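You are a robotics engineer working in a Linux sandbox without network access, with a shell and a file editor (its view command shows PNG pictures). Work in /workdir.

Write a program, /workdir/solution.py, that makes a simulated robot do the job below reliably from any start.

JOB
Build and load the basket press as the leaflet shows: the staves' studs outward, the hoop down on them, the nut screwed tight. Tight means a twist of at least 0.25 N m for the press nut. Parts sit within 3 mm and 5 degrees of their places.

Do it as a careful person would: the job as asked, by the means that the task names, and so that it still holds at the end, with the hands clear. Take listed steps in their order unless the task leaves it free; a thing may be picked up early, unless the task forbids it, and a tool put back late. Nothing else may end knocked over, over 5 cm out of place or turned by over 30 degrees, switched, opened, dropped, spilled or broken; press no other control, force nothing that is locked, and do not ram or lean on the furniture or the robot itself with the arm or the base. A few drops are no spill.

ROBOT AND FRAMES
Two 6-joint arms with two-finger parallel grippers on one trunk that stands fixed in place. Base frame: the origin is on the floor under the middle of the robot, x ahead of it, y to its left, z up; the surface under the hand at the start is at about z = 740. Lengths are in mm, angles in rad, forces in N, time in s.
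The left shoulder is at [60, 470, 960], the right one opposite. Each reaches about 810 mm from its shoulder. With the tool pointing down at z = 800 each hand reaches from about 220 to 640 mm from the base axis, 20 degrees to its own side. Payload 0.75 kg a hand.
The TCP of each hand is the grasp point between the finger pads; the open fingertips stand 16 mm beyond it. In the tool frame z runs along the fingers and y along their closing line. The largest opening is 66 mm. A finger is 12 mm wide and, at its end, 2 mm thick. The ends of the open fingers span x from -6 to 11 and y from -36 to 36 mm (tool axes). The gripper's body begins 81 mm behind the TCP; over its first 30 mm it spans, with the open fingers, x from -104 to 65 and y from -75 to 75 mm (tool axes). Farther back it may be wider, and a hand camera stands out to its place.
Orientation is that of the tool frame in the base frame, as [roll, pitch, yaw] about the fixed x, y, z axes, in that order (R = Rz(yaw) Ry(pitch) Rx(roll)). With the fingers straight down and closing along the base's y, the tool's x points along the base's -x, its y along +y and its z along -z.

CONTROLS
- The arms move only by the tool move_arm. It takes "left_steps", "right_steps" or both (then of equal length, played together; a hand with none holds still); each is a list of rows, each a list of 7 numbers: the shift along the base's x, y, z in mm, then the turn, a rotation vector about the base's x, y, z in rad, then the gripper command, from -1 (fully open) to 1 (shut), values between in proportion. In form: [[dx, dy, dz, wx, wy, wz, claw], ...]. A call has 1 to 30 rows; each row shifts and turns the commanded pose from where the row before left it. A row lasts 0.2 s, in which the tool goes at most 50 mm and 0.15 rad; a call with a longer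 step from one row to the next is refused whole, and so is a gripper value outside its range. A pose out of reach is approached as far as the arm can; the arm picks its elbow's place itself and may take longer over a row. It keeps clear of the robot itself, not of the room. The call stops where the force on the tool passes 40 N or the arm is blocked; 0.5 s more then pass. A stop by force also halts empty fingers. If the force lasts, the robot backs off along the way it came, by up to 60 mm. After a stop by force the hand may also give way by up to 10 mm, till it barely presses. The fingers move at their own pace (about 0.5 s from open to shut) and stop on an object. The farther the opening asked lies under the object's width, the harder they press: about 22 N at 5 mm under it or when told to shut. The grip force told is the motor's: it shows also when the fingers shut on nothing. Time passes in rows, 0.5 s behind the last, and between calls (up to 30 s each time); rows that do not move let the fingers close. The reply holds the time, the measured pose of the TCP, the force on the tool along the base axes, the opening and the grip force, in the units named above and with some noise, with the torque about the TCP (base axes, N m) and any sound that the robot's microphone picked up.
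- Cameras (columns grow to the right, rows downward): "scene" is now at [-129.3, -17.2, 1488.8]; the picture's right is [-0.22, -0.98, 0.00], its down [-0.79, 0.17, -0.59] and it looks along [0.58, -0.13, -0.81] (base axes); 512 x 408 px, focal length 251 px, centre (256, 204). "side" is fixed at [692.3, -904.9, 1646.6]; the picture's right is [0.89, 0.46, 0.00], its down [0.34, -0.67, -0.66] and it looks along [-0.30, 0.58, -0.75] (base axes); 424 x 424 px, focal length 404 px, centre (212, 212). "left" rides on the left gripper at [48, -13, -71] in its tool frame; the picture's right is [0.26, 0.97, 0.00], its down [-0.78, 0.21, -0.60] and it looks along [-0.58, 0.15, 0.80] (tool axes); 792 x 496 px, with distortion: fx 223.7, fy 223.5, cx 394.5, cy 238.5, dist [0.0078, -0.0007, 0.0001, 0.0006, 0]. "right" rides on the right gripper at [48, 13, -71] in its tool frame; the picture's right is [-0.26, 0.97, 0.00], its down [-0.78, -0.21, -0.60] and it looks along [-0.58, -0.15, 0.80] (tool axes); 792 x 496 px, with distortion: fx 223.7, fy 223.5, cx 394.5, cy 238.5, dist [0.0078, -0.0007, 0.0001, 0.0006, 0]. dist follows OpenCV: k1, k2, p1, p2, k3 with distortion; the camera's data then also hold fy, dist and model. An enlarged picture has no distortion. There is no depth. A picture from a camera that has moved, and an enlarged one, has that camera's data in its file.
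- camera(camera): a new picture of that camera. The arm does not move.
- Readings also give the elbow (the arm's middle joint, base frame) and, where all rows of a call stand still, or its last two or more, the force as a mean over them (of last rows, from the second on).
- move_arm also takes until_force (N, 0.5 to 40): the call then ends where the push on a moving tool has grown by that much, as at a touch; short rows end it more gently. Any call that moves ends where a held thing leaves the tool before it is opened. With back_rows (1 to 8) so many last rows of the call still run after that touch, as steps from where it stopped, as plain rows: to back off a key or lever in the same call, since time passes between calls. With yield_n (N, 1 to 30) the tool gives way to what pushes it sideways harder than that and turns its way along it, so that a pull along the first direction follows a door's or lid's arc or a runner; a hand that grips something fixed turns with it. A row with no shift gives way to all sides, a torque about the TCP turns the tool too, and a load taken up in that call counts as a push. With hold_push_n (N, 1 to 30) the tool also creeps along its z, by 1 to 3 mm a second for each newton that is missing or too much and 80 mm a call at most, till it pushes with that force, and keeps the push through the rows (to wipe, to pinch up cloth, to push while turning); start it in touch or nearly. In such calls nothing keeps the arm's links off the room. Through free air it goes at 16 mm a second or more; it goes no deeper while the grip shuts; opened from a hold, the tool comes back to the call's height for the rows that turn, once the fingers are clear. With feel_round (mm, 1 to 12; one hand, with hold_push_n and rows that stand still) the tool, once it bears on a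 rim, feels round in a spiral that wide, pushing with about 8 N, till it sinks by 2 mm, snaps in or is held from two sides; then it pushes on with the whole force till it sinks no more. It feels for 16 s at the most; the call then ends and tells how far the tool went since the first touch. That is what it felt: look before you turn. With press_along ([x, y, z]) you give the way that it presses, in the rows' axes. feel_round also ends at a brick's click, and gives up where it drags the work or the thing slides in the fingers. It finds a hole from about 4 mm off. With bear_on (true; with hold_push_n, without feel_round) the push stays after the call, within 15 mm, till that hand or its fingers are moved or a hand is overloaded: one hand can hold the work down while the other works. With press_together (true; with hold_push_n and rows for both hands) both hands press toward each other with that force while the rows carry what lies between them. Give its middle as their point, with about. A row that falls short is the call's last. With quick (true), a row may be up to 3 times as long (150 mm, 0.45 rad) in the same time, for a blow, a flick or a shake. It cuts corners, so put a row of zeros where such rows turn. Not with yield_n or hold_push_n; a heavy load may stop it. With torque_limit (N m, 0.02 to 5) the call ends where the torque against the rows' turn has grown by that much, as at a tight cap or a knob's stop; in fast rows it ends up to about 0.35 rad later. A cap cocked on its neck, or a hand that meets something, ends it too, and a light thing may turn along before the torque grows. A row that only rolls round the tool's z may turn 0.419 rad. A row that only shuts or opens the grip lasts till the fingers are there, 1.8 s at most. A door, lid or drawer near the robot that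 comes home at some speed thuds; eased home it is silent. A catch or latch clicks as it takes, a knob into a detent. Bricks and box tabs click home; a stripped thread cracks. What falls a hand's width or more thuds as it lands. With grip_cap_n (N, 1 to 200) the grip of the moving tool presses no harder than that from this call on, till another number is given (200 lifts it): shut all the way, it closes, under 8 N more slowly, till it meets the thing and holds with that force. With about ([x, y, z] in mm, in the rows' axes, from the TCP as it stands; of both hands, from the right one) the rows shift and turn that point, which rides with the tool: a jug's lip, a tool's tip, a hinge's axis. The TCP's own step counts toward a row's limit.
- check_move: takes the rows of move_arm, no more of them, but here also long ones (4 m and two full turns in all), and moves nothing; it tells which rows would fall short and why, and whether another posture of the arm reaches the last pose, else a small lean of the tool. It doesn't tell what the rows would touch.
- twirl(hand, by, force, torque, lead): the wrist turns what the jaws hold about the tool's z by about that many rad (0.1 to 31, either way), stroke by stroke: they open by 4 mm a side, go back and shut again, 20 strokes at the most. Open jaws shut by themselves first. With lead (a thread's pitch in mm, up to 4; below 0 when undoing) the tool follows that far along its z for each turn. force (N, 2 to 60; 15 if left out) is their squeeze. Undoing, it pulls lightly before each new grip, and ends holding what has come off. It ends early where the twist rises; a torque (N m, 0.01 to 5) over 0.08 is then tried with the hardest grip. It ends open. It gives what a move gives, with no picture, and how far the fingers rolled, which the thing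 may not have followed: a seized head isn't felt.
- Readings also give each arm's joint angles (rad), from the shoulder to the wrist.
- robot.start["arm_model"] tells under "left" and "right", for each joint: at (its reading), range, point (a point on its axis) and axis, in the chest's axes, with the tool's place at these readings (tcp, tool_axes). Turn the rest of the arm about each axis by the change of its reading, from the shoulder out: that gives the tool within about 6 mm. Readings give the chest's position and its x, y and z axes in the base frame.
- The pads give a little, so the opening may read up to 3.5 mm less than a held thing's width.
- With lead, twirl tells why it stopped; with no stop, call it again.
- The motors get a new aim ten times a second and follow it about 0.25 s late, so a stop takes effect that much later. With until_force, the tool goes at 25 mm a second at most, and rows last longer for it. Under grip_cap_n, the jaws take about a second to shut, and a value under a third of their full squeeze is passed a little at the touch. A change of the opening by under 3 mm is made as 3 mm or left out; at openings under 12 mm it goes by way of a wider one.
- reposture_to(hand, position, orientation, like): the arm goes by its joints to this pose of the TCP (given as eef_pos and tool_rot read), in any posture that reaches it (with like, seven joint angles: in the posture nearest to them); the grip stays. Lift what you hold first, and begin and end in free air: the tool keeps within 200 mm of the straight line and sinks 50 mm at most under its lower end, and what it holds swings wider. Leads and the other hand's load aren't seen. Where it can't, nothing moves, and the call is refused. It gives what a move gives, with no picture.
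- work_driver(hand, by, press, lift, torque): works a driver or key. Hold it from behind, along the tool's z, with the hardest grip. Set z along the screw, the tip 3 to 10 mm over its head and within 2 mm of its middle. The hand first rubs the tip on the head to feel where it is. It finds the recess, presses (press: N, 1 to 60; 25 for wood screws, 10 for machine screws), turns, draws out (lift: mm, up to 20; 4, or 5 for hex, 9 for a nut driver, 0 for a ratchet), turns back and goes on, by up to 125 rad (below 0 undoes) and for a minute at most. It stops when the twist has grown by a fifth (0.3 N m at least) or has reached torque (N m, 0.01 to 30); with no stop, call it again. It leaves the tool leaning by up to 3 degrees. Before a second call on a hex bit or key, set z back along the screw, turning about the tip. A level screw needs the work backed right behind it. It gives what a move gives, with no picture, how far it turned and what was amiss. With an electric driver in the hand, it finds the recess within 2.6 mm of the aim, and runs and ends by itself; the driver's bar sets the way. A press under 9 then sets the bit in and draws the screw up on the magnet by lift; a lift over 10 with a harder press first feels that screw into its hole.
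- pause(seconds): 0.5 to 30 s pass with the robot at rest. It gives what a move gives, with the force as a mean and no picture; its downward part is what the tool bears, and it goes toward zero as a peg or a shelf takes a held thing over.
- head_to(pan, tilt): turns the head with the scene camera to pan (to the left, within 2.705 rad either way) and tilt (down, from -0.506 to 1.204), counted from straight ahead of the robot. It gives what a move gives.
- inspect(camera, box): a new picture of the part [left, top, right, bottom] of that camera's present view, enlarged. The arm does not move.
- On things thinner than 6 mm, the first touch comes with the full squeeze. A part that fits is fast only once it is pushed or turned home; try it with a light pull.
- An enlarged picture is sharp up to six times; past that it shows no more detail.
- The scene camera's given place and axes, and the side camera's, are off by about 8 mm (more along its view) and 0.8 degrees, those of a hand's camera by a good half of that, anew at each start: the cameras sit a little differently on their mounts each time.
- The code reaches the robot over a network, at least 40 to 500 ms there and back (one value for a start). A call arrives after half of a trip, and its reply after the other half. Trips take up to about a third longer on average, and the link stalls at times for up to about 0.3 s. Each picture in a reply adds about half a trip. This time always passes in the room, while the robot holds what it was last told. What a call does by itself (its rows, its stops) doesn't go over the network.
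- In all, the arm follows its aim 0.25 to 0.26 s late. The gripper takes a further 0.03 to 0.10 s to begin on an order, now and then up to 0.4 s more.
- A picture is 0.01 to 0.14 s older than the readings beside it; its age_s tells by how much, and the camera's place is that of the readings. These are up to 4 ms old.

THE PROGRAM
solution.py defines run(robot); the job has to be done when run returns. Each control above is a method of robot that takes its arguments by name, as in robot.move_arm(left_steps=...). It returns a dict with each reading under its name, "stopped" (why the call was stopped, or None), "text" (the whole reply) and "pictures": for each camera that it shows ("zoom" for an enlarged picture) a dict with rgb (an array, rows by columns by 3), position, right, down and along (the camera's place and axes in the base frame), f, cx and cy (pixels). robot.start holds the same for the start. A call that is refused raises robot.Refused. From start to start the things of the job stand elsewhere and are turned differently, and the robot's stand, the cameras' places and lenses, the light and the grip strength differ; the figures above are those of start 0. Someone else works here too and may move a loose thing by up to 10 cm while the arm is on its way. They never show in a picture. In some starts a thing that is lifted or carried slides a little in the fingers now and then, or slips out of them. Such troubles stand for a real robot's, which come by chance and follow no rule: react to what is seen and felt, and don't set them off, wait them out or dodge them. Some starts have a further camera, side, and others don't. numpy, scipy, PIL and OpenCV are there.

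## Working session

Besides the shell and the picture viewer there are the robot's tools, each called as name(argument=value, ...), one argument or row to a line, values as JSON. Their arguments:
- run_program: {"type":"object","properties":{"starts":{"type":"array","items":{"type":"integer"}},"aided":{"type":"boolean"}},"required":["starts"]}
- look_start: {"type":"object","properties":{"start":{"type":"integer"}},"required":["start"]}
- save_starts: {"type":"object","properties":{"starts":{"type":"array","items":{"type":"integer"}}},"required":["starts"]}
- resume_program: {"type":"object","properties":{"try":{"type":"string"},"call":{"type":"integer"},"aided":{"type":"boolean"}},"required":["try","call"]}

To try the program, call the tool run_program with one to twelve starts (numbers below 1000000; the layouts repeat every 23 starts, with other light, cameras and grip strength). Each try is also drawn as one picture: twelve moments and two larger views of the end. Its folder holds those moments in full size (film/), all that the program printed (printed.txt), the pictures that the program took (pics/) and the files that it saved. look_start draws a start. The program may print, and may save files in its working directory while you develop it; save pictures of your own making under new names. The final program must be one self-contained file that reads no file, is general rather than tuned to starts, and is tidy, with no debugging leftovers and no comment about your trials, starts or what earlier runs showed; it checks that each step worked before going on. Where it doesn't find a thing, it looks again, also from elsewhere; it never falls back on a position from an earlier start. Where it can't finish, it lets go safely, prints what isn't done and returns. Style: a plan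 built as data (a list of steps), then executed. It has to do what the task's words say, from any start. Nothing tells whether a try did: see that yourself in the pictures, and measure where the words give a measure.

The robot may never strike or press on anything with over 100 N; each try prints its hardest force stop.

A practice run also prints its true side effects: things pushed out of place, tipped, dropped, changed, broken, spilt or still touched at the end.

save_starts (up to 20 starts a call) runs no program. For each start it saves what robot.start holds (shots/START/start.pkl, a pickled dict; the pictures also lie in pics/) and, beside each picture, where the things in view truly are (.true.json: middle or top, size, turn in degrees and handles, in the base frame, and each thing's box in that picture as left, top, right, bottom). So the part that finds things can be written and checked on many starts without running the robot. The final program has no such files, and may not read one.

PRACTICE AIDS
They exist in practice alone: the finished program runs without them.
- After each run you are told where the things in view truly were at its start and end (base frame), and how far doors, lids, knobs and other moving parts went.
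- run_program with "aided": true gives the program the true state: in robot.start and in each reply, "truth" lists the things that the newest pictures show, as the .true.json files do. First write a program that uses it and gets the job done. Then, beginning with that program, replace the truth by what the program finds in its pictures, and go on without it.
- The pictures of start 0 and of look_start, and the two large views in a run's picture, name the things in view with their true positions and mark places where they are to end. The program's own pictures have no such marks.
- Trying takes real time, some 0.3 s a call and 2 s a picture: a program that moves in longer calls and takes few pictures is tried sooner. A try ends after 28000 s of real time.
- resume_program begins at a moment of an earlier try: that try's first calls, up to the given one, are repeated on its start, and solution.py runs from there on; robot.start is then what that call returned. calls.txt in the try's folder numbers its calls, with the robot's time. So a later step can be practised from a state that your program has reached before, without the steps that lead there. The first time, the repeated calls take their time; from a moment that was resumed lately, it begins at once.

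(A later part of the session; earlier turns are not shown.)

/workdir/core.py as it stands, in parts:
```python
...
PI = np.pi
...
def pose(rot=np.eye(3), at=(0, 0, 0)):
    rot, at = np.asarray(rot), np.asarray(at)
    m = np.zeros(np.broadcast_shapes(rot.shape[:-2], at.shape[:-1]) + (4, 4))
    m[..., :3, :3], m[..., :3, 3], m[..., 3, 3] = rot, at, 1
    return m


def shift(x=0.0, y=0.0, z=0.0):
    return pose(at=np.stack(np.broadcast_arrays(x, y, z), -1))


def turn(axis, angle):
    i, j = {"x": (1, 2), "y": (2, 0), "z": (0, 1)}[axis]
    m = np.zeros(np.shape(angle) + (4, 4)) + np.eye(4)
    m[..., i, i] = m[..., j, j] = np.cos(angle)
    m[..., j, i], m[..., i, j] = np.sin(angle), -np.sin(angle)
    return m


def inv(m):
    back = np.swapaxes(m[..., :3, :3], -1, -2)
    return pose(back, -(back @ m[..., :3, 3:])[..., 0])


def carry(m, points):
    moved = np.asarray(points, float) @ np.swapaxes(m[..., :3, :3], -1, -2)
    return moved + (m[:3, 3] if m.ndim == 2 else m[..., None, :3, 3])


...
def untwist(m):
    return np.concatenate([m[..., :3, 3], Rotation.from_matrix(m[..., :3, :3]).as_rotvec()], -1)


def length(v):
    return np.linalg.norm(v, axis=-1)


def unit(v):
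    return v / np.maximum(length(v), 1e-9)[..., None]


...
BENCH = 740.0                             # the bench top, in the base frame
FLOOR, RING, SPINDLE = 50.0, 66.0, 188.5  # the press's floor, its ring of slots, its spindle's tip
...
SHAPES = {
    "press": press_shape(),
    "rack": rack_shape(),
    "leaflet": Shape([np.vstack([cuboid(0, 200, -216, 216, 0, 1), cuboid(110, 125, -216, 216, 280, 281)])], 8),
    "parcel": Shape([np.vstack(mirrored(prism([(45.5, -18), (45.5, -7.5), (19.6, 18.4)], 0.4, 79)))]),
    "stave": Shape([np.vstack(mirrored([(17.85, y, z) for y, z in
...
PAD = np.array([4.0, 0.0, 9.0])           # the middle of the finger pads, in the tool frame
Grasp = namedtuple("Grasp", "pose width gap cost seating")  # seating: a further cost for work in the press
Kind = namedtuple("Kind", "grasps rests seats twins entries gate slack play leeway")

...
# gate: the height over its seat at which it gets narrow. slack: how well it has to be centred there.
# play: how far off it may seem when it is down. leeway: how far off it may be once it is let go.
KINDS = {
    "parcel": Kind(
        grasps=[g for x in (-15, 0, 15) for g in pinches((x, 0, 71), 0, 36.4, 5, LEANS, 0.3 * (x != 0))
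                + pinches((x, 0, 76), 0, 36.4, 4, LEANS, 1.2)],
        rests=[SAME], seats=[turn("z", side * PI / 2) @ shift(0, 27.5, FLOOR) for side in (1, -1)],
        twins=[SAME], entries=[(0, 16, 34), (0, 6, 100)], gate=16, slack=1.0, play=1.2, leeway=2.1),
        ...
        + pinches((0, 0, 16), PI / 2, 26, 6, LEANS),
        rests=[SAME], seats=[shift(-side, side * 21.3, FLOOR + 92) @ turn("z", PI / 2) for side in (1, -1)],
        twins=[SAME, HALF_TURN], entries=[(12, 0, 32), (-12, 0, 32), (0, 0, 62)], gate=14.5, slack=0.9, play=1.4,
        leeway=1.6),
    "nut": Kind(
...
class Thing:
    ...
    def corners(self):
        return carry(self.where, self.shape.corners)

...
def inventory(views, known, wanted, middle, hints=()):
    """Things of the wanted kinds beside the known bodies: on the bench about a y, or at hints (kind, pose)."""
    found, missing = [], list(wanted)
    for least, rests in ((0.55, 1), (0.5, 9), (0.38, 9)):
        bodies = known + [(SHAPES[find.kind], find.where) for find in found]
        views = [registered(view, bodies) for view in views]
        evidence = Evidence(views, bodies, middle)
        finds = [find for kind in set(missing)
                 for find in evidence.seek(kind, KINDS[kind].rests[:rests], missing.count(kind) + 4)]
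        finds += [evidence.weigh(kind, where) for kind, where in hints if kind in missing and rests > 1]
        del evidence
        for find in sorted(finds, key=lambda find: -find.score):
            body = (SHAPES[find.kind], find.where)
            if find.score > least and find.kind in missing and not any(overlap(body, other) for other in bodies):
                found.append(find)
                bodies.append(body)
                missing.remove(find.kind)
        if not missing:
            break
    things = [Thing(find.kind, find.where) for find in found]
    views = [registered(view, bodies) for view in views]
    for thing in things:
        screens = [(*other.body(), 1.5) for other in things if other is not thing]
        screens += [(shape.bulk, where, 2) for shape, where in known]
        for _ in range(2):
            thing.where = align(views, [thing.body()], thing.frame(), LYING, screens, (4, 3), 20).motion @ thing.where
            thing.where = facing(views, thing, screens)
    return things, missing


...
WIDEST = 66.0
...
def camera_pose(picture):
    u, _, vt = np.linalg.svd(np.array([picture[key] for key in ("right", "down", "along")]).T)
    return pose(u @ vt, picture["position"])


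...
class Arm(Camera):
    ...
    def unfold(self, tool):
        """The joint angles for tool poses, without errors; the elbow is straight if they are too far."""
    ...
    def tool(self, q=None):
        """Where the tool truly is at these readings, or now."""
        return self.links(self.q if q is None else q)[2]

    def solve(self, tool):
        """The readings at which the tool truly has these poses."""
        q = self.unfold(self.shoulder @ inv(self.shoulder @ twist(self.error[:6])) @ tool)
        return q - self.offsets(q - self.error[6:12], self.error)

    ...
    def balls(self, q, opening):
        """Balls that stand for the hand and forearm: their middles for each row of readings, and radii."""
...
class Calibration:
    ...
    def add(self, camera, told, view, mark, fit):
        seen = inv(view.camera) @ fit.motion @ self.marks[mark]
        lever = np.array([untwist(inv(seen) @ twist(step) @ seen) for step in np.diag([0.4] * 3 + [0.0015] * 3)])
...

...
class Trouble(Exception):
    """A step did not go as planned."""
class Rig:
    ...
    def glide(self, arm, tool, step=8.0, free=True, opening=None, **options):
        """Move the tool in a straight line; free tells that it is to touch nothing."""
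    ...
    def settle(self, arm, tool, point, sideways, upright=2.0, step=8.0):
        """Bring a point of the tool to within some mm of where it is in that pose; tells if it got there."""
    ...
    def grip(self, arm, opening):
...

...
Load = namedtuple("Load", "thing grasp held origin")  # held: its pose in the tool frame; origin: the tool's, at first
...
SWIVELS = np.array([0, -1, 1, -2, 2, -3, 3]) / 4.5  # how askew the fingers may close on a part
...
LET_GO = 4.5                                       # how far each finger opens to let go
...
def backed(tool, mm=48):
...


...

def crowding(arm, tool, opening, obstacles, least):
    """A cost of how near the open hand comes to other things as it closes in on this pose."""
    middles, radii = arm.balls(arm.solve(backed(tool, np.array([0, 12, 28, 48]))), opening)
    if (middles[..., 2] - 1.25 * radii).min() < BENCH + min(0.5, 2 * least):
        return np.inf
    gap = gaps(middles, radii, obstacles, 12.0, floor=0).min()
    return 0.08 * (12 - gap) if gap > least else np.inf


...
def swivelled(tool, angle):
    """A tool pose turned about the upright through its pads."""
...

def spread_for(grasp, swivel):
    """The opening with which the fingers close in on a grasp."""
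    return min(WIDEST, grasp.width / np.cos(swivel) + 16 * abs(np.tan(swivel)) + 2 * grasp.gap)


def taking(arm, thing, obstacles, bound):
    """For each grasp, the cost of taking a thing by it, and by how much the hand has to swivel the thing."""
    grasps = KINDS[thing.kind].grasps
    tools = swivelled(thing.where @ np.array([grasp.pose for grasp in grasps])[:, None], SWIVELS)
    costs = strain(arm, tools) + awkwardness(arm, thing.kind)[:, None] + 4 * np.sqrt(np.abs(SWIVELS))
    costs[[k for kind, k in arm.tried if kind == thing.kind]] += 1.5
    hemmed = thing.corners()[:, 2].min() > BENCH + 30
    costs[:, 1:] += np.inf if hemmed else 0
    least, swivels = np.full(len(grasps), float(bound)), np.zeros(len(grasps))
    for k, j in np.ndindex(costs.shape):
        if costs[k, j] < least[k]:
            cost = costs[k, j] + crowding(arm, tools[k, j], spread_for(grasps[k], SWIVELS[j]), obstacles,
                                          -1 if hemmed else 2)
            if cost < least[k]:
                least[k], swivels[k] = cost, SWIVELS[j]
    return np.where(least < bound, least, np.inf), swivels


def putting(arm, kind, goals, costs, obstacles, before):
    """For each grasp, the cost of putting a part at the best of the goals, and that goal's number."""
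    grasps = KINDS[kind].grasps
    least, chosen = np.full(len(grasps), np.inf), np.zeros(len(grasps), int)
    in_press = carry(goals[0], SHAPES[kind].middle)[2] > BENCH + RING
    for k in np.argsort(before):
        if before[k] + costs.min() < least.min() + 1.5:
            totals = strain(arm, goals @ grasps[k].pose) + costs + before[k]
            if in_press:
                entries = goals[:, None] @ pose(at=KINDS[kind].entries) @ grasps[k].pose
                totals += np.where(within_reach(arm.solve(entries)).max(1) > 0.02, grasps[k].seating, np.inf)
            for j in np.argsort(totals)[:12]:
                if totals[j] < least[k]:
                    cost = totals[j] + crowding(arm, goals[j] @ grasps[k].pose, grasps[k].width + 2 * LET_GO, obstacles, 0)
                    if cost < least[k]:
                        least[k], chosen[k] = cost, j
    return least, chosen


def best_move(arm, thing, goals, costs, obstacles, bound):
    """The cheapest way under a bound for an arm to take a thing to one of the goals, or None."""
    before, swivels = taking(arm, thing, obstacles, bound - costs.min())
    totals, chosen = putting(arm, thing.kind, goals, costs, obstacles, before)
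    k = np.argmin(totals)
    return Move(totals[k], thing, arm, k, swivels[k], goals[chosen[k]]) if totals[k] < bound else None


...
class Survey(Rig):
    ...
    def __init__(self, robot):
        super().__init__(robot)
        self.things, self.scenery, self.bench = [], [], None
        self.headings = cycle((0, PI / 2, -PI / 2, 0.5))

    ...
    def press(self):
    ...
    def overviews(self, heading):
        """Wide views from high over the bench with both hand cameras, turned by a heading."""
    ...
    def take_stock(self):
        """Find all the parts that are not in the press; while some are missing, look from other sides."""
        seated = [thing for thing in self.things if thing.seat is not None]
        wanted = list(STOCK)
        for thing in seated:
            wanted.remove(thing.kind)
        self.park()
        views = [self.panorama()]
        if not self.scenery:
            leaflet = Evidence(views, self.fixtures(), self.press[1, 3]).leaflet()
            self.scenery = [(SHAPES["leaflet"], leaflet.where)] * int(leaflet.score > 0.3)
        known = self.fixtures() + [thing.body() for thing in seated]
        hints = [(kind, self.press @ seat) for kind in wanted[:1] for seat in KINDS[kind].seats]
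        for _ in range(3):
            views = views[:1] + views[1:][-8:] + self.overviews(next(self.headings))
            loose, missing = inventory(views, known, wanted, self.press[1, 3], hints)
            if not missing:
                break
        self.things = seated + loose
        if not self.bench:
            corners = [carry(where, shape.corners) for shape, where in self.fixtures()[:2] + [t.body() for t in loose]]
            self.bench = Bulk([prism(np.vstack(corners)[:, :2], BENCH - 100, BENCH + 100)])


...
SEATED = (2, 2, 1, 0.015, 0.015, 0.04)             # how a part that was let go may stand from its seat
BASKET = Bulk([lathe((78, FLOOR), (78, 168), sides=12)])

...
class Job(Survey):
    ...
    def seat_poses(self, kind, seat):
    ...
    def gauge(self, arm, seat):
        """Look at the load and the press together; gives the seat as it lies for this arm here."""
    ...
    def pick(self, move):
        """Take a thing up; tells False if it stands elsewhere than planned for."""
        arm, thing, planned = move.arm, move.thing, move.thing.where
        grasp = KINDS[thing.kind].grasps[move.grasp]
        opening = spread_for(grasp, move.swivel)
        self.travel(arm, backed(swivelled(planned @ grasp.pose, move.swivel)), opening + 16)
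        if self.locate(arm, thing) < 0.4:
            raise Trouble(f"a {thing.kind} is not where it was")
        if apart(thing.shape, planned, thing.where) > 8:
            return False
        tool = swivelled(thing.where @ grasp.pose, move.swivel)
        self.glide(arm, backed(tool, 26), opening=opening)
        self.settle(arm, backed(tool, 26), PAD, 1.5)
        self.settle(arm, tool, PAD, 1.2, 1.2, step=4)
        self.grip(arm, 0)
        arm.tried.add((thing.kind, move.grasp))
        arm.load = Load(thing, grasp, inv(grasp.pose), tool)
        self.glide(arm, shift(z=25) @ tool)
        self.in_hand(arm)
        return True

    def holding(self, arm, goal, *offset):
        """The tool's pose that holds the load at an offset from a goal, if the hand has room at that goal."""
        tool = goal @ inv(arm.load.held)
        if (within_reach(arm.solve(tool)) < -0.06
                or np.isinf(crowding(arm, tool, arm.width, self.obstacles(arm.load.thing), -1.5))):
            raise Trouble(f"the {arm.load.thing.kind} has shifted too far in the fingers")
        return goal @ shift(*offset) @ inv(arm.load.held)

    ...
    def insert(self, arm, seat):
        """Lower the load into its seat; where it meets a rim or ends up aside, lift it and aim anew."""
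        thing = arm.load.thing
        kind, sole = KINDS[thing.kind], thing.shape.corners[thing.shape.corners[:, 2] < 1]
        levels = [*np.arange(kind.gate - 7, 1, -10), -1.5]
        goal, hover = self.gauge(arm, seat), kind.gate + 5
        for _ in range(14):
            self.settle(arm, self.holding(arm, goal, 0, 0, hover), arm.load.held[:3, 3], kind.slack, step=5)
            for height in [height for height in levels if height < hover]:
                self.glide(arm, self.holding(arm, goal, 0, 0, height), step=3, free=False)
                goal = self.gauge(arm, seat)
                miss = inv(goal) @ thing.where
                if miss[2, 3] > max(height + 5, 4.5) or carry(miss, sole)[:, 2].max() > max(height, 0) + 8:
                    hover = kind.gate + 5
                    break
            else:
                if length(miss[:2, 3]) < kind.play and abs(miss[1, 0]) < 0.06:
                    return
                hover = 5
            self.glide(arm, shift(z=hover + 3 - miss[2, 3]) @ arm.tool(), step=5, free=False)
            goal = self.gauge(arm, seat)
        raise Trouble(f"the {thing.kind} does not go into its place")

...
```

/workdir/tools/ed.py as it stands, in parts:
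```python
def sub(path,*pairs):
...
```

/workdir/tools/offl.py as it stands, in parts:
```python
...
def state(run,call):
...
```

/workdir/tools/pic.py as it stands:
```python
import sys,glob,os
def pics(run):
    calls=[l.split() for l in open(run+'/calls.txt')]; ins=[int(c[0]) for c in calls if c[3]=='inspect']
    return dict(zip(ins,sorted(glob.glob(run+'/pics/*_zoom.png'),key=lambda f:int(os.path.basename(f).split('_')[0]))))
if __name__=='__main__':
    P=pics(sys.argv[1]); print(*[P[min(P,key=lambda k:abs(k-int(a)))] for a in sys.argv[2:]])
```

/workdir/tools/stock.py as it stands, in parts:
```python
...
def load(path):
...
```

```bash
cd /workdir; awk '/^== 4[0-9][0-9] /,/^## /' runs/027_start83/log.txt | cut -c1-170 | head -90
```

```text
== 419 stave 1 right from [560.  -4. 740.] to [ 393. -110.  790.] more 0 cost 1.6 w 10 pad [ 0.  0. 92.] lean 30 swivel 0.00 0.4s
   421 locate 0.70/245 [-0.1  0.1  0.3  0.4 -0.3  0.4]
      grip 425 w 8.7 F [-0.4 -0.8  1.2]
   427 in_hand 0.70/212 [-0.6 -0.2  1.  -0.7  0.3 -0.1]
   429 gauge 0.66/218 [ 1.7 -0.  -2.3 -0.1  0.8  0.7] | 0.64/591 [ 0.1  0.1  0.3  0.   0.2 -0.4]
      off [-5.2 19.6 36.3 -0.   0.6 -0.5] held [-3.4  0.7  0.7  0.4  1.1 -0.6] w 8.7 F [0.  1.2 0.7]
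      settle False 5 [ 1.8 -0.4  0.8  0.1  0.3  0. ]
   436 gauge 0.78/221 [-0.1  0.  -0.4  0.4  1.5  0.4] | 0.65/349 [ 0.5  0.   0.4 -0.   0.1 -0.5]
      off [ 0.7 -1.4 16.6 -0.8  0.7 -0.1] held [-5.9 -0.1  1.2 -0.1  2.6 -0.6] w 8.7 F [-1.6 -2.9  9.8]
   438 gauge 0.78/218 [ 0.1  0.2 -0.1  0.5 -0.   0.5] | 0.66/392 [ 0.1  0.2  0.4  0.   0.1 -0.5]
      off [ 0.1 -1.4 23.1 -0.7  0.9 -0.1] held [-6.  -0.   1.2 -0.1  2.6 -0.6] w 8.7 F [ 0.4  0.9 -2.3]
      settle False 5 [-1.7 -0.7 -1.2  0.1  0.  -0.1]
   445 gauge 0.78/220 [-0.1  0.1  0.   0.4 -0.   0.4] | 0.67/332 [ 0.3 -0.   0.4  0.   0.1 -0.5]
      off [ 5.2 -0.3 16.  -0.2 -1.1  0.1] held [-5.9 -0.1  1.2 -0.2  2.6 -0.6] w 8.7 F [-2.4 -2.  10.9]
   447 gauge 0.79/223 [-0.2 -0.2  0.1  0.4 -0.1  0.3] | 0.68/390 [ 0.1  0.1  0.6  0.1  0.2 -0.5]
      off [ 5.7  0.3 23.3 -0.2 -1.   0. ] held [-5.4 -0.5  1.2 -0.2  2.4 -0.4] w 8.7 F [ 0.3 -0.6 -3.2]
      settle False 5 [-0.7  0.1  0.1  0.  -0.2  0.1]
   454 gauge 0.78/202 [ 0.  -0.1  0.4  0.4  0.   0.3] | 0.66/337 [ 0.6  0.   0.2  0.   0.1 -0.5]
      off [ 4.9  0.4 16.   0.  -1.2  0.1] held [-5.3 -0.4  0.9 -0.2  2.5 -0.5] w 8.7 F [-1.7 -1.1 10.1]
   456 gauge 0.79/222 [ 0.2  0.3 -0.   0.4 -0.1  0.4] | 0.68/390 [ 0.1  0.3  0.5  0.1  0.2 -0.5]
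      off [ 5.4  0.2 23.1  0.  -1.2  0.2] held [-5.3  0.1  0.8 -0.2  2.4 -0.5] w 8.7 F [ 0.6  0.6 -2.6]
   459 gauge 0.79/206 [ 0.3 -0.1 -0.   0.4  0.1  0.3] | 0.66/344 [ 0.3  0.   0.3  0.1  0.1 -0.5]
      off [ 3.7  0.4 16.1  0.  -0.9  0.3] held [-5.8 -0.4  0.7 -0.2  2.5 -0.5] w 8.7 F [-1.6 -0.9  7.8]
   461 gauge 0.79/221 [-0.1 -0.2 -0.   0.4  0.1  0.5] | 0.68/386 [ 0.2  0.1  0.3  0.1  0.2 -0.5]
      off [ 4.6 -0.6 23.1 -0.1 -0.9  0. ] held [-5.9 -0.2  0.8 -0.1  2.7 -0.6] w 8.7 F [ 0.4  0.2 -2.8]
   465 gauge 0.79/208 [ 0.2  0.  -0.1  0.4 -0.   0.4] | 0.66/346 [ 0.2  0.1  0.4  0.   0.1 -0.5]
      off [ 3.4  1.2 16.   0.2 -0.9  0.2] held [-6.1 -0.1  0.8 -0.1  2.7 -0.5] w 8.7 F [-2.1 -2.6  9.6]
   467 gauge 0.79/221 [-0.  -0.  -0.1  0.4 -0.1  0.4] | 0.66/403 [ 0.1  0.2  0.4  0.1  0.1 -0.5]
      off [ 2.9  1.1 23.8  0.3 -0.7  0.3] held [-6.1 -0.2  0.9 -0.2  2.6 -0.6] w 8.7 F [-0.4  1.1 -2.6]
      settle False 5 [ 0.7 -0.4  0.3  0.1  0.2  0.2]
   474 gauge 0.79/202 [-0.4 -0.1  0.   0.4  0.   0.5] | 0.67/342 [ 0.5  0.1  0.4  0.   0.1 -0.5]
      off [ 4.4  1.1 16.1 -0.1 -0.9  0.2] held [-5.8 -0.2  1.1 -0.1  2.7 -0.6] w 8.7 F [-1.4 -2.3 10.3]
   476 gauge 0.78/215 [0.2 0.2 0.4 0.4 0.1 0.4] | 0.67/396 [ 0.2  0.2  0.3  0.1  0.1 -0.5]
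      off [ 4.6  1.3 22.5 -0.1 -0.7  0.2] held [-5.9  0.   0.7 -0.2  2.7 -0.6] w 8.7 F [ 0.6  0.3 -1.6]
   482 gauge 0.79/220 [-0.   0.2 -0.5  0.4 -0.1  0.4] | 0.65/332 [ 0.2  0.3  0.3  0.   0.1 -0.5]
      off [ 3.2 -0.7 16.   0.  -0.8  0.1] held [-6.  -0.   1.1 -0.1  2.7 -0.5] w 8.7 F [-0.9 -1.6  7.9]
   484 gauge 0.79/219 [ 0.1 -0.1  0.2  0.4 -0.1  0.5] | 0.69/391 [-0.   0.2  0.4  0.   0.2 -0.5]
      off [ 2.9 -0.5 23.4  0.1 -0.7 -0.1] held [-5.8 -0.2  0.9 -0.1  2.5 -0.6] w 8.7 F [ 0.7  0.5 -2.1]
      settle False 5 [-0.  -1.4  0.2  0.5  0.   0.3]
   491 gauge 0.81/219 [-0.3  0.3  0.1  0.4  0.2  0.4] | 0.68/332 [ 0.5  0.3  0.4  0.   0.1 -0.5]
      off [ 3.9 -0.5 16.1 -0.1 -0.6  0.3] held [-5.8  0.1  0.9 -0.2  2.7 -0.6] w 8.7 F [-0.7 -1.2 10. ]
   493 gauge 0.80/219 [-0.   0.2 -0.1  0.5 -0.   0.3] | 0.67/383 [ 0.3  0.1  0.5  0.1  0.2 -0.5]
      off [ 3.2 -0.1 22.6 -0.  -0.5  0.1] held [-5.8 -0.1  1.  -0.2  2.7 -0.5] w 8.7 F [ 1.2  0.3 -3.1]
   496 gauge 0.81/218 [ 0.3 -0.1 -0.1  0.5  0.1  0.4] | 0.66/334 [ 0.3 -0.   0.4  0.   0.2 -0.5]
      off [ 3.6 -0.5 16.   0.  -1.   0. ] held [-6.2 -0.5  0.9 -0.2  2.8 -0.6] w 8.7 F [-1.4 -2.3  9.2]
   498 gauge 0.78/220 [-0.3  0.2 -0.1  0.3  0.   0.3] | 0.66/383 [ 0.1  0.3  0.5  0.1  0.1 -0.5]
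      off [ 2.5  0.7 22.1  0.1 -0.7  0.4] held [-6.1 -0.   1.2 -0.1  2.8 -0.4] w 8.7 F [ 0.6  0.3 -3. ]
   503 gauge 0.79/208 [-0.   0.1  0.1  0.4  0.   0.3] | 0.66/341 [ 0.3  0.2  0.5  0.   0.1 -0.5]
      off [ 4.3  1.2 15.9  0.2 -0.9  0.2] held [-6.  -0.2  1.1 -0.2  2.8 -0.4] w 8.7 F [-1.9 -1.5 10.1]
   505 gauge 0.80/217 [0.4 0.2 0.4 0.4 0.1 0.3] | 0.67/395 [ 0.2  0.3  0.1  0.1  0.2 -0.5]
      off [ 2.6  1.2 21.9  0.2 -0.7  0.2] held [-6.3 -0.1  0.5 -0.2  2.9 -0.5] w 8.7 F [ 0.5 -0.7 -2.5]
   511 gauge 0.79/201 [-0.1  0.2 -0.1  0.4 -0.   0.4] | 0.67/344 [ 0.4  0.2  0.4  0.   0.1 -0.5]
      off [ 4.4  0.7 15.9  0.1 -1.1  0.1] held [-6.2 -0.   0.7 -0.1  2.9 -0.5] w 8.7 F [-1.6 -2.9 10.4]
   513 gauge 0.79/221 [-0.4 -0.1 -0.   0.4  0.   0.3] | 0.67/385 [ 0.2  0.1  0.4  0.1  0.1 -0.5]
      off [ 2.3  0.1 22.3 -0.2 -0.5  0. ] held [-5.8 -0.4  0.9 -0.2  2.9 -0.4] w 8.7 F [ 1.   1.5 -2.8]
   518 gauge 0.81/199 [ 0.9  0.1 -0.7  0.4  3.2  0.3] | 0.66/334 [ 0.2  0.   0.2 -0.   0.1 -0.5]
      off [-2.9 -0.6 16.3 -0.1  2.6 -0.1] held [-12.   -0.2   1.6  -0.2   6.1  -0.5] w 8.7 F [-3.3 -1.7 11.2]
   520 gauge 0.81/198 [-0.3  0.2 -0.3  0.4  0.1  0.4] | 0.67/366 [ 0.2  0.1  0.4  0.1  0.2 -0.5]
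      off [-4.8 -0.6 22.  -0.2  3.2 -0.1] held [-12.1   0.1   2.   -0.1   6.2  -0.5] w 8.7 F [ 0.8  0.9 -2.8]
   527 gauge 0.77/193 [-0.2  0.1  1.   0.4 -0.1  0.4] | 0.66/341 [ 0.4  0.1  0.   0.1  0.2 -0.5]
      off [ 4.3  0.7 15.8  0.1 -1.1  0.1] held [-11.2  -0.    1.2  -0.1   6.1  -0.6] w 8.7 F [-0.5 -2.2 10. ]
   529 gauge 0.78/199 [ 0.1  0.  -0.6  0.5  0.   0.4] | 0.67/380 [ 0.1  0.2  0.4  0.   0.1 -0.5]
      off [ 2.5  0.6 23.6  0.2 -0.9 -0. ] held [-11.7  -0.2   1.7  -0.2   6.1  -0.6] w 8.7 F [-0.3  0.8 -3.3]
   532 gauge 0.76/194 [ 0.   0.1 -0.1  0.4 -0.   0.4] | 0.66/342 [ 0.2  0.1  0.3  0.   0.1 -0.5]
      off [ 3.6  1.2 16.   0.2 -0.8 -0.2] held [-11.7  -0.    1.8  -0.1   6.1  -0.6] w 8.7 F [-0.7 -1.3  8. ]
   534 gauge 0.77/198 [0.2 0.2 0.  0.4 0.  0.4] | 0.68/384 [-0.1  0.2  0.3  0.1  0.2 -0.5]
      off [ 2.9  1.6 22.7  0.2 -0.7 -0.1] held [-11.9   0.1   1.6  -0.1   6.1  -0.6] w 8.7 F [ 0.7  1.1 -3.2]
PRINT Trouble: the stave does not go into its place
    at insert < carry_out < fill < attempt
STOCK 4 8 views missing [] odd 16s
== 582 stave 1 left from [381. 328. 736.] to [360.  20. 740.] more 1 cost 2.5 w 10 pad [ 0.  0. 92.] lean 1 swivel 0.00 2.1s
   585 locate 0.75/189 [-2.5 -1.2  3.7 -0.4 -0.3 -0.7]
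      grip 588 w 8.7 F [-1.1  0.1  1.5]
   590 in_hand 0.80/171 [ 0.2 -0.1 -0.6 -0.4  0.  -0.2]
   592 in_hand 0.77/171 [ 0.1 -0.3 -0.3 -0.3  0.  -0.2]
   599 locate 0.77/196 [ 1.   0.6 -0.3  0.  -0.1  0. ]
== 599 stave 1 right from [360.  20. 740.] to [ 393. -110.  790.] more 0 cost 0.7 w 10 pad [ 0.  0. 92.] lean 1 swivel 0.00 0.4s
   603 locate 0.74/194 [ 0.1 -0.3  0.8 -0.1  0.2  0. ]
      grip 607 w 8.7 F [-1.7 -3.1  4.3]
   609 in_hand 0.72/172 [-0.2  0.5 -0.2  0.6 -0.1  0.1]
   612 gauge 0.80/175 [ 0.7 -0.1 -0.7  0.5 -0.   0.3] | 0.66/491 [-0.2  0.2  0.1  0.1  0.  -0. ]
      off [ 0.  17.3 36.8 -0.  -0.  -0.2] held [-0.4 -0.9  1.  -0.5 -0.1 -0.3] w 8.7 F [ 3.1  4.4 -0.6]
   616 gauge 0.76/154 [-0.  -0.  -0.4  0.5  0.2  0.5] | 0.64/374 [-0.3  0.4  0.3 -0.  -0.   0. ]
      off [-0.6  0.2  9.6  0.3  0.3 -0.4] held [-0.7 -0.8  1.3 -0.5  0.1 -0.5] w 8.7 F [ 0.1 -0.4  0.1]
   618 gauge 0.73/143 [ 0.1 -0.  -0.2  0.3  0.2  0.6] | 0.60/318 [-0.   0.1  0.3 -0.1 -0.   0. ]
      off [-0.5  0.1  0.7  0.1  0.3  0.1] held [-1.2 -0.4  1.5 -0.3  0.4 -0.6] w 8.7 F [ 0.5 -0.1 10.9]
   623 confirm 0.64/628 [-0.2  0.2  0.2  0.1  0.  -0. ] | 0.83/179 [ 0.   0.1  1.1  0.  -0.2  0.7]
      sits True [0.2 0.2 0.  0.  0.  0.7]
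## 623 fill stave 2 t=1104
```

```bash
cd /workdir; sed -n 455,468p runs/027_start83/calls.txt | cut -c1-420; ls runs/027_start83 | grep -v '^o0' | head -80 | tr '\n' ' '; cat tools/offl.py
```

```text
455 871.6 s move_arm
456 871.7 s inspect
457 872.8 s move_arm
458 874.6 s move_arm
459 874.6 s inspect
460 876.0 s move_arm
461 876.1 s inspect
462 877.2 s move_arm
463 878.2 s move_arm
464 879.8 s move_arm
465 879.8 s inspect
466 881.2 s move_arm
467 881.2 s inspect
468 882.4 s move_arm
calls.txt film film.png log.txt o1000_locate.jpg pan.pkl pics printed.txt solution.py state_0000_0.0.pkl state_0010_8.8.pkl state_0060_162.7.pkl state_0098_220.5.pkl state_0121_292.6.pkl state_0137_326.4.pkl state_0184_399.0.pkl state_0202_445.8.pkl state_0261_533.1.pkl state_0278_579.5.pkl state_0309_626.6.pkl state_0329_658.7.pkl state_0353_707.2.pkl state_0375_745.0.pkl state_0393_780.9.pkl state_0419_829.0.pkl state_0534_940.5.pkl state_0582_1012.5.pkl state_0599_1059.2.pkl state_0623_1104.2.pkl state_0645_1139.2.pkl state_0668_1184.7.pkl state_0691_1226.9.pkl state_0709_1260.0.pkl state_0734_1304.5.pkl state_0760_1348.5.pkl state_0781_1380.0.pkl state_0803_1416.9.pkl state_0827_1465.7.pkl state_0863_1511.3.pkl state_0884_1549.8.pkl state_1017_1866.0.pkl stock1.jpg stock1.pkl stock2.jpg stock2.pkl stock3.jpg stock3.pkl stock4.jpg stock4.pkl """Offline: a job from a state dump, and views from saved pictures."""
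import sys,json; sys.path[:0]=['/workdir/dev','/workdir/tools']
from harness import *
from pic import pics
def state(run,call):
    class U(pickle.Unpickler):
        def persistent_load(self,k): return SHAPES.get(k)
    f=max((f for f in glob.glob(run+'/state_*.pkl') if int(f.split('_')[-2])<=call),key=lambda f:int(f.split('_')[-2]))
    job=Job.__new__(Job); job.__dict__.update(U(open(f,'rb')).load()); return job
def view_at(job,arm,run,call,width):
    P=pics(run); f=P[min(P,key=lambda k:abs(k-call))]; d=json.load(open(f[:-4]+'.json'))
    arm.told=camera_pose({k:np.array(d[k]) for k in('right','down','along','position')}); arm.q=arm.unfold(arm.told@inv(arm.mount)); arm.width=width
    return View(cv2.imread(f)[...,::-1].copy(),d['f'],(d['cx']-.5,d['cy']-.5),arm.place(arm.told,arm.error),arm.screens(1.5)[:2])
```

```bash
cd /workdir; cat tools/slides.py; cat tools/smoke.py; cat tools/feasall.sh; ls tools dev
```

```text
import sys,re,numpy as np
for d in sys.argv[1:]:
    out=[];kind=None;k=0
    for l in open(d+'/log.txt'):
        if l.startswith('=='): kind=l.split()[2]
        if 'grip ' in l and l.strip().startswith('grip'): k+=1
        m=re.match(r'\s+(\d+) (in_hand|gauge) ([\d.]+)/(\d+) \[([^\]]*)\]',l)
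        if m:
            v=np.array(m.group(5).split(),float)
            if np.linalg.norm(v[:3])>2.6 or float(m.group(3))<0.45: out.append('%s#%d@%s%s:%.1f(%s)'%(kind,k,m.group(1),m.group(2)[0],np.linalg.norm(v[:3]),m.group(3)))
        if 'left the tool' in l and 'STOPPED' in l: out.append('OUT:%s#%d'%(kind,k))
    print(d,k,'grips',' '.join(out))
"""Run the job from a state dump on an ideal robot with grey pictures; fits are forced to succeed."""
import sys; sys.path[:0]=['/workdir/tools']
from offl import *
from scipy.spatial.transform import Rotation
class Fake:
    class Refused(Exception): pass
    def __init__(s,job): s.job=job; s.cmd={a.name:a.chain(a.aim)[2] for a in job.arms}; s.n=0
    def reply(s):
        r={'stopped':None}
        for a in s.job.arms:
            q=a.unfold(s.cmd[a.name]); T=a.chain(q+a.lag.at(q,0))[2]; fr=sys._getframe(3).f_code.co_name
            w=a.opening if a.opening>0 else a.load.grasp.width if a.load else s.next
            r.update({a.name+'_tool_rot':Rotation.from_matrix(T[:3,:3]).as_euler('xyz'),a.name+'_eef_pos':T[:3,3],a.name+'_gripper_width':w,a.name+'_ft_force':[0,0,0],a.name+'_ft_torque':[0,0,s.torque]})
        return r
    next=26; torque=0
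    def move_arm(s,**k):
        s.n+=1
        for n in('left','right'):
            R=np.array(k.get(n+'_steps',np.zeros((0,7)))); assert len(R)<=30
            for r in R:
                assert length(r[:3])<=50 and length(r[3:6])<=.15 and abs(r[6])<=1,r
                T=s.cmd[n].copy(); T[:3,3]+=r[:3]; T[:3,:3]=Rotation.from_rotvec(r[3:6]).as_matrix()@T[:3,:3]; s.cmd[n]=T
        r=s.reply()
        if 'torque_limit' in k and [t for t in s.job.things if t.kind=='nut'][0].where[2,3]<BENCH+NUT_HOME+8: r['stopped']='torque'; s.torque=1
        return r
    def inspect(s,camera,box):
        s.n+=1; c=getattr(s.job,camera); z=c.size[0]/(box[2]-box[0]); T=c.told
        return {'pictures':{'zoom':dict(rgb=np.full((*c.size[::-1],3),100,np.uint8),f=c.f*z,cx=(c.centre[0]-box[0])*z,cy=(c.centre[1]-box[1])*z,right=T[:3,0],down=T[:3,1],along=T[:3,2],position=T[:3,3])}}
def forced(name):
    f=getattr(core,name)
    def g(*a,**k):
        fit=f(*a,**k); return fit._replace(motion=np.eye(4),share=.8,count=150)
    setattr(core,name,g)
if __name__=='__main__':
    forced('align'); forced('hunt'); core.facing=lambda v,t,*a:t.where
    job=state(sys.argv[1],int(sys.argv[2])); job.robot=Fake(job); t0=time.time()
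    job.take_stock=lambda:None
    pick=job.pick
    def p(m): job.robot.next=KINDS[m.thing.kind].grasps[m.grasp].width; r=pick(m); job.robot.next=26; return r
    job.pick=p
    core.PLAN[:]=core.PLAN[3:]
    core.run(None,job); print(job.robot.n,'calls %.0fs'%(time.time()-t0))
cd /workdir; export OMP_NUM_THREADS=1 OPENBLAS_NUM_THREADS=1; (python3 tools/feas.py 0 1 2 3 4 5 6 7 8 9 10 11 > /tmp/f1 2>&1 & python3 tools/feas.py 12 13 14 15 16 17 18 19 20 21 22 > /tmp/f2 2>&1; wait); cat /tmp/f1 /tmp/f2
dev:
__pycache__
b1.pkl
b2.pkl
bundle.py
cams0.pkl
draw.py
f0.py
f1.py
f2.py
f3.py
f4.py
f5.py
g0.py
g1.py
g2.py
g3.py
g4.py
g5.py
g6.py
geo.py
harness.py
kin.py
par.py
rig0.py
tracing.py
wrapper.py

tools:
__pycache__
bias.py
brief.sh
build.sh
det.py
ed.py
feas.py
feasall.sh
mont.py
offl.py
pic.py
reach0.py
shares.py
slides.py
smoke.py
stock.py
truth.py
```

```bash
cd /workdir; cat > /tmp/a.py <<'E'
import sys; sys.path[:0]=['/workdir/tools']
from offl import *
run='runs/027_start83'
job=state(run,419); arm=job.right
seat=job.seat_poses('stave',1)[0]
P=pics(run)
for c in sorted(P):
    if 425<c<500:
        d=json.load(open(P[c][:-4]+'.json'))
        told=camera_pose({k:np.array(d[k]) for k in('right','down','along','position')}); q=arm.unfold(told@inv(arm.mount))
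        T=inv(seat)@arm.tool(q)
        print(c,(q*1000).round(0),T[:3,3].round(1),np.degrees(untwist(T@inv(turn('y',PI)))[3:]).round(1))
print(seat.round(2))
# joint-space sensitivity of the stave's sole
q=q.copy(); T=arm.tool(q); held=inv(T)@seat@shift(z=20)
for j in range(6):
    dq=np.zeros(6); dq[j]=.001
    print(j,(inv(seat)@arm.tool(q+dq)@held)[:3,3].round(2)-(0,0,20), arm.lag.at(q,1)[j]*1000,arm.lag.at(q,-1)[j]*1000)
E
python3 /tmp/a.py
```

```text
427 [ 666. 1093.  496.  320. 1125. -542.] [192.1 -42.7  75.6] [  6.4 -29.5  24.3]
429 [ 881.  212. 1844.  -88.  576.  265.] [ -3.1  19.8 137.8] [ -0.5 -30.3  -0.3]
436 [ 829.  250. 1875.  -53.  478.  183.] [  3.    0.  117.9] [ -0.7 -31.8   0.3]
438 [ 828.  237. 1866.  -45.  502.  178.] [  2.4  -0.  124.6] [ -0.6 -31.6   0.2]
445 [ 824.  245. 1897.  -30.  429.  163.] [  4.1  -0.1 117.5] [  0.  -33.5   0.3]
447 [ 825.  233. 1883.  -28.  457.  166.] [  4.4   0.5 125.1] [  0.1 -33.3   0.1]
454 [ 823.  243. 1900.  -22.  427.  158.] [  3.6   0.2 117.4] [  0.2 -33.5   0.1]
456 [ 822.  232. 1887.  -13.  453.  149.] [  3.8   0.2 124.8] [  0.3 -33.4   0.2]
459 [ 822.  242. 1898.  -13.  434.  146.] [  2.9   0.1 117.5] [  0.3 -33.2   0.3]
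461 [ 822.  232. 1887.  -21.  454.  154.] [  3.9  -0.6 124.5] [  0.1 -33.4   0.2]
465 [ 823.  241. 1901.  -13.  430.  149.] [  2.7   0.8 117.5] [  0.4 -33.4   0.2]
467 [ 821.  227. 1889.   -1.  460.  135.] [  2.2   0.6 125.4] [  0.6 -33.1   0.3]
474 [ 827.  244. 1897.  -31.  431.  165.] [  3.8   1.4 117.5] [  0.1 -33.4   0.3]
476 [ 826.  234. 1886.  -23.  456.  158.] [  3.7   1.5 124. ] [  0.2 -33.2   0.3]
482 [ 822.  240. 1902.  -24.  431.  158.] [  2.3  -0.5 117.5] [  0.1 -33.3   0.1]
484 [ 822.  228. 1890.  -20.  460.  158.] [  2.1  -0.5 124.9] [  0.2 -33.1  -0.1]
491 [ 822.  244. 1896.  -20.  435.  152.] [  3.5  -0.1 117.7] [  0.2 -33.2   0.3]
493 [ 821.  232. 1885.  -13.  462.  148.] [  3.1  -0.2 124.4] [  0.3 -33.    0.1]
496 [ 822.  241. 1904.  -25.  424.  161.] [  2.8  -0.7 117.4] [  0.2 -33.6   0. ]
498 [ 822.  227. 1898.   -7.  447.  140.] [  1.5   0.6 123.8] [  0.4 -33.4   0.3]
[[   0.71   -0.71    0.    393.04]
 [   0.71    0.71    0.   -109.8 ]
 [   0.      0.      1.    790.  ]
 [   0.      0.      0.      1.  ]]
0 [-0.02  0.49  0.  ] -2.502374496127755 2.734917231118341
1 [-0.15 -0.01 -0.49] 1.6489007731362435 25.04063256674688
2 [-0.43 -0.02 -0.36] 2.8531290599460735 14.341839400130715
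3 [-0.01  0.17  0.  ] -3.0070049499946925 4.114706706012937
4 [-0.27 -0.02 -0.11] -1.6584824462386683 4.378495892259382
5 [-0.    0.06  0.  ] -2.366336290120308 2.6150198382616066
```

```bash
cd /workdir; cat > tools/inserts.py <<'E'
import sys,re,numpy as np,collections
S=collections.defaultdict(list)
for d in sys.argv[1:]:
    cur=None
    for l in open(d+'/log.txt'):
        if l.startswith('=='):
            w=l.split(); cur=[w[2],re.search(r'lean (\d+)',l).group(1),[]]
            if 'more 0' in l: S[w[2]].append(cur)
        m=re.match(r'\s+off \[([^\]]*)\]',l)
        if m and cur: cur[2].append(np.array(m.group(1).split(),float))
for k,v in S.items():
    print(k,' '.join('%s:%d'%(c[1],len(c[2])) for c in v if c[2]))
E
python3 tools/inserts.py runs/023* runs/027*
```

```text
parcel 15:5 45:3 30:3 30:3 15:3 45:3 30:3 30:3 15:5 30:3 30:3 30:3 30:3 30:3 30:3 45:3 30:5
stave 15:5 1:3 30:3 1:3 1:3 30:3 1:3 1:3 30:3 15:3 15:5 30:3 1:3 1:3 1:3 1:3 30:3 30:3 30:3 15:9 15:3 1:3 30:3 1:3 1:3 1:3 1:3 1:3 30:5 1:3 1:3 1:3 1:3 1:20 15:3 30:5 1:5 1:3 1:3 30:9 30:3 30:5 15:3 15:3 1:3 30:3 1:3 1:3 1:3 1:3 1:3 30:29 1:3 30:3 1:3 1:3
hoop 30:5 1:5 30:5 1:5 30:5 1:5
board 1:4 1:4 15:4 1:4 1:4 1:4 1:4 1:4 30:1 30:1 45:4 15:8 1:4 1:4
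block 1:3 1:3 1:5 15:3 1:3 1:3 1:3 1:3 1:3 1:12 1:3 15:5 15:3 1:3 1:9
nut 1:3 30:3 1:3 1:3 15:3 1:3
```

```bash
cd /workdir; cat > /tmp/e.py <<'E'
import sys; sys.path.insert(0,'/workdir/tools')
from ed import *
sub('2_parts.py','"grasps rests seats twins entries gate slack play leeway")','"grasps rests seats twins entries gate slack play leeway berth", defaults=[0])',
 'seats=[shift(-side, side * 21.3','seats=[shift(-side / 2, side * 21.3',
 '        leeway=1.6),','        leeway=1.6, berth=1.5),',
 "# play: how far off it may seem when it is down. leeway: how far off it may be once it is let go.\n",
 "# play: how far off it may seem when it is down. leeway: how far off it may be once it is let go.\n# berth: how much farther from the spindle it passes the gate.\n")
sub('7_plan.py',
'''def crowding(arm, tool, opening, obstacles, least):
    """A cost of how near the open hand comes to other things as it closes in on this pose."""
    middles, radii = arm.balls(arm.solve(backed(tool, np.array([0, 12, 28, 48]))), opening)
''','''def way_in(tool):
    return backed(tool, np.array([0, 12, 28, 48]))


def way_down(tool):
    return shift(z=np.array([0, 9, 18, 27])) @ tool


def crowding(arm, tools, opening, obstacles, least):
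    """A cost of how near the hand comes to other things at these poses."""
    middles, radii = arm.balls(arm.solve(tools), opening)
''',
'''def spread_for(grasp, swivel):
    """The opening with which the fingers close in on a grasp."""
    return min(WIDEST, grasp.width / np.cos(swivel) + 16 * abs(np.tan(swivel)) + 2 * grasp.gap)
''','''def breadth(grasp, swivel):
    """How far apart the fingers are when they meet a part askew."""
    return grasp.width / np.cos(swivel) + 16 * np.abs(np.tan(swivel))


def spread_for(grasp, swivel):
    """The opening with which the fingers close in on a grasp."""
    return min(WIDEST, breadth(grasp, swivel) + 2 * grasp.gap)
''',
'''    grasps = KINDS[thing.kind].grasps
    tools = swivelled(thing.where @ np.array([grasp.pose for grasp in grasps])[:, None], SWIVELS)
''','''    grasps, height = KINDS[thing.kind].grasps, thing.corners()[:, 2].min() - BENCH
    where = shift(z=max(0, -height)) @ thing.where
    tools = swivelled(where @ np.array([grasp.pose for grasp in grasps])[:, None], SWIVELS)
''',
'''    hemmed = thing.corners()[:, 2].min() > BENCH + 30
''','''    hemmed = height > 30
''',
'''            cost = costs[k, j] + crowding(arm, tools[k, j], spread_for(grasps[k], SWIVELS[j]), obstacles,
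                                          -1 if hemmed else 2)
''','''            cost = costs[k, j] + crowding(arm, way_in(tools[k, j]), spread_for(grasps[k], SWIVELS[j]),
                                          obstacles + [(thing.shape.bulk, where)] * (j > 0), -1 if hemmed else 2)
''',
'''                    cost = totals[j] + crowding(arm, goals[j] @ grasps[k].pose, grasps[k].width + 2 * LET_GO, obstacles, 0)
''','''                    tool, width = goals[j] @ grasps[k].pose, grasps[k].width
                    cost = totals[j] + max(crowding(arm, way_in(tool), width + 2 * LET_GO, obstacles, 0),
                                           crowding(arm, way_down(tool), width, obstacles, 0))
''',
'''    in_press = carry(goals[0], SHAPES[kind].middle)[2] > BENCH + RING
''','',
'            if in_press:','            if in_press(kind, goals[0]):',
'''def putting(arm''','''def in_press(kind, where):
    return carry(where, SHAPES[kind].middle)[2] > BENCH + RING


def putting(arm''',
'''    totals, chosen = putting(arm, thing.kind, goals, costs, obstacles, before)
''','''    if in_press(thing.kind, goals[0]):
        before[(swivels != 0) & [grasp.width > 15 for grasp in KINDS[thing.kind].grasps]] = np.inf
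    totals, chosen = putting(arm, thing.kind, goals, costs, obstacles, before)
''')
sub('9_job.py',
'''        self.settle(arm, tool, PAD, 1.2, 1.2, step=4)
        self.grip(arm, 0)
        arm.tried.add((thing.kind, move.grasp))
        arm.load = Load(thing, grasp, inv(grasp.pose), tool)
''','''        arm.tried.add((thing.kind, move.grasp))
        if not self.settle(arm, tool, PAD, 1.2, 1.2, step=4) and length((arm.tool() - tool)[:3, 3]) > 4:
            raise Trouble(f"the fingers do not get round the {thing.kind}")
        self.grip(arm, 0)
        angles = np.linspace(0, move.swivel, 9)
        askew = swivelled(thing.where @ grasp.pose, np.interp(arm.width, breadth(grasp, angles), angles))
        grasp = grasp._replace(pose=inv(thing.where) @ askew)
        arm.load = Load(thing, grasp, inv(grasp.pose), tool)
''',
'np.isinf(crowding(arm, tool, arm.width,','np.isinf(crowding(arm, way_down(tool), arm.width,',
'''        goal, hover = self.gauge(arm, seat), kind.gate + 5
        for _ in range(14):
            self.settle(arm, self.holding(arm, goal, 0, 0, hover), arm.load.held[:3, 3], kind.slack, step=5)
            for height in [height for height in levels if height < hover]:
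                self.glide(arm, self.holding(arm, goal, 0, 0, height), step=3, free=False)
''','''        berth = -kind.berth * unit(carry(inv(seat), self.press[:3, 3])[:2])
        goal, hover = self.gauge(arm, seat), kind.gate + 5
        for probe in PROBES:
            aside = (berth + probe) * (hover > kind.gate)
            self.settle(arm, self.holding(arm, goal, *aside, hover), arm.load.held[:3, 3], kind.slack, step=5)
            for height in [height for height in levels if height < hover]:
                self.glide(arm, self.holding(arm, goal, *aside * (height > 0), height), step=3, free=False)
''',
'''BASKET = ''','''PROBES = 1.2 * np.array([(0, 0), (0, 0), (-1, 0), (1, 0), (0, 1), (0, -1), (0, 0), (-1, 1), (1, -1), (-1, -1), (1, 1)])
BASKET = ''')
sub('4_find.py',
"for least, rests in ((0.55, 1), (0.5, 9), (0.38, 9)):","for least, rests in ((0.55, 0), (0.55, 1), (0.5, 9), (0.38, 9))[not hints:]:",
"if kind in missing and rests > 1]","if kind in missing]")
sub('8_survey.py',
"self.headings = cycle((0, PI / 2, -PI / 2, 0.5))","self.headings = cycle((PI / 2, -PI / 2, 0.5, -0.5))",
'''        hints = [(kind, self.press @ seat) for kind in wanted[:1] for seat in KINDS[kind].seats]
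        for _ in range(3):
            views = views[:1] + views[1:][-8:] + self.overviews(next(self.headings))
''','''        hints = [(thing.kind, thing.where) for thing in self.things if thing.seat is None]
        hints += [(kind, self.press @ seat) for kind in wanted[:1] for seat in KINDS[kind].seats if self.bench]
        for again in range(3):
            views = views[:1] + views[1:][-8:] + self.overviews(next(self.headings) if again else 0)
''')
E
python3 /tmp/e.py && bash tools/build.sh; grep -n "crowding" core.py tools/*.py dev/tracing.py | cut -c1-150; cat tools/feas.py
```

```text
core.py:1121:def crowding(arm, tools, opening, obstacles, least):
core.py:1173:            cost = costs[k, j] + crowding(arm, way_in(tools[k, j]), spread_for(grasps[k], SWIVELS[j]),
core.py:1197:                    cost = totals[j] + max(crowding(arm, way_in(tool), width + 2 * LET_GO, obstacles, 0),
core.py:1198:                                           crowding(arm, way_down(tool), width, obstacles, 0))
core.py:1547:                or np.isinf(crowding(arm, way_down(tool), arm.width, self.obstacles(arm.load.thing), -1.5))):
import sys,time
sys.path.insert(0,'/workdir/dev')
from harness import *
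class Fake:
    def __init__(s,d): s.start=d
def rough_press(d):
    p=d['pictures']['scene']; im=p['rgb'].astype(float)
    g=(im[...,1]>1.15*im[...,0])&(im[...,1]>1.08*im[...,2])&(im[...,1]>15)
    v,u=np.nonzero(g)
    ray=p['along']+np.outer((u+.5-p['cx'])/p['f'],p['right'])+np.outer((v+.5-p['cy'])/p['f'],p['down'])
    P=p['position']+ray*((790-p['position'][2])/ray[:,2])[:,None]
    P=P[(P[:,0]>200)&(P[:,0]<680)&(abs(P[:,1])<600)]
    c=np.median(P,0)
    for _ in range(5): c=P[np.linalg.norm(P-c,axis=1)<100].mean(0)
    return c
def desc(m):
    g=KINDS[m.thing.kind].grasps[m.grasp]; T=m.goal@g.pose; S=m.thing.where@g.pose
    return f"{m.thing.kind[:2]}{m.arm.name[0].upper()}{g.width:.0f}/{np.degrees(np.arccos(-S[2,2]*.99999)):.0f}/{np.degrees(np.arccos(-T[2,2]*.99999)):.0f}:{m.cost:.1f}"+('~%.2f'%m.swivel if m.swivel else '')
if __name__=='__main__':
  for s in map(int,sys.argv[1:]):
    d=pickle.load(open(f'/workdir/shots/{s}/start.pkl','rb')); job=Job(Fake(d)); t0=time.time()
    if not cached(job,d):
        c=rough_press(d); P=shift(c[0],c[1],BENCH)
        job.calibration.marks={'press':P,'rack':P@shift(50,280)@turn('z',PI/2)}
    job.things=truth_things(s); bench(job); job.scenery=[(SHAPES['leaflet'],shift(job.press[0,3]+275,job.press[1,3]-20,BENCH))]
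    out=[]
    rng=np.random.default_rng(s+int(os.environ.get('SEED',0)))
    for a in job.arms: a.error=rng.normal(size=len(a.spread))*a.spread*0.8
    for t in job.things:
        if t.kind!="parcel" and job.shut_off(t):
            m,_=job.choose([t],0,(1,2)); out.append('F:'+(desc(m) if m else '!!'))
            if m: t.where=m.goal; t.moves+=1
    for kind in('parcel','stave','hoop','board','block','nut'):
        for seat in job.open_seats(kind):
            for i in range(4):
                m,more=job.choose([t for t in job.things if t.kind==kind and t.seat is None],seat); direct=not more
                if not m:
                    out.append('!!'+kind); t=[t for t in job.things if t.kind==kind and t.seat is None][0]; t.seat=seat; t.where=job.press@KINDS[kind].seats[seat]; break
                if m.cost>(4 if more else 2.2) or m.swivel or (kind=='stave' and KINDS[kind].grasps[m.grasp].width>20): out.append(desc(m)+'>'*more)
                m.thing.where=m.goal
                if direct: m.thing.seat=seat; break
                m.thing.moves+=1
    print(s,job.press[:2,3].round(),round(length(job.press[:2,3]-(60,-470))),f'{time.time()-t0:.0f}s',' '.join(out),flush=True)
```

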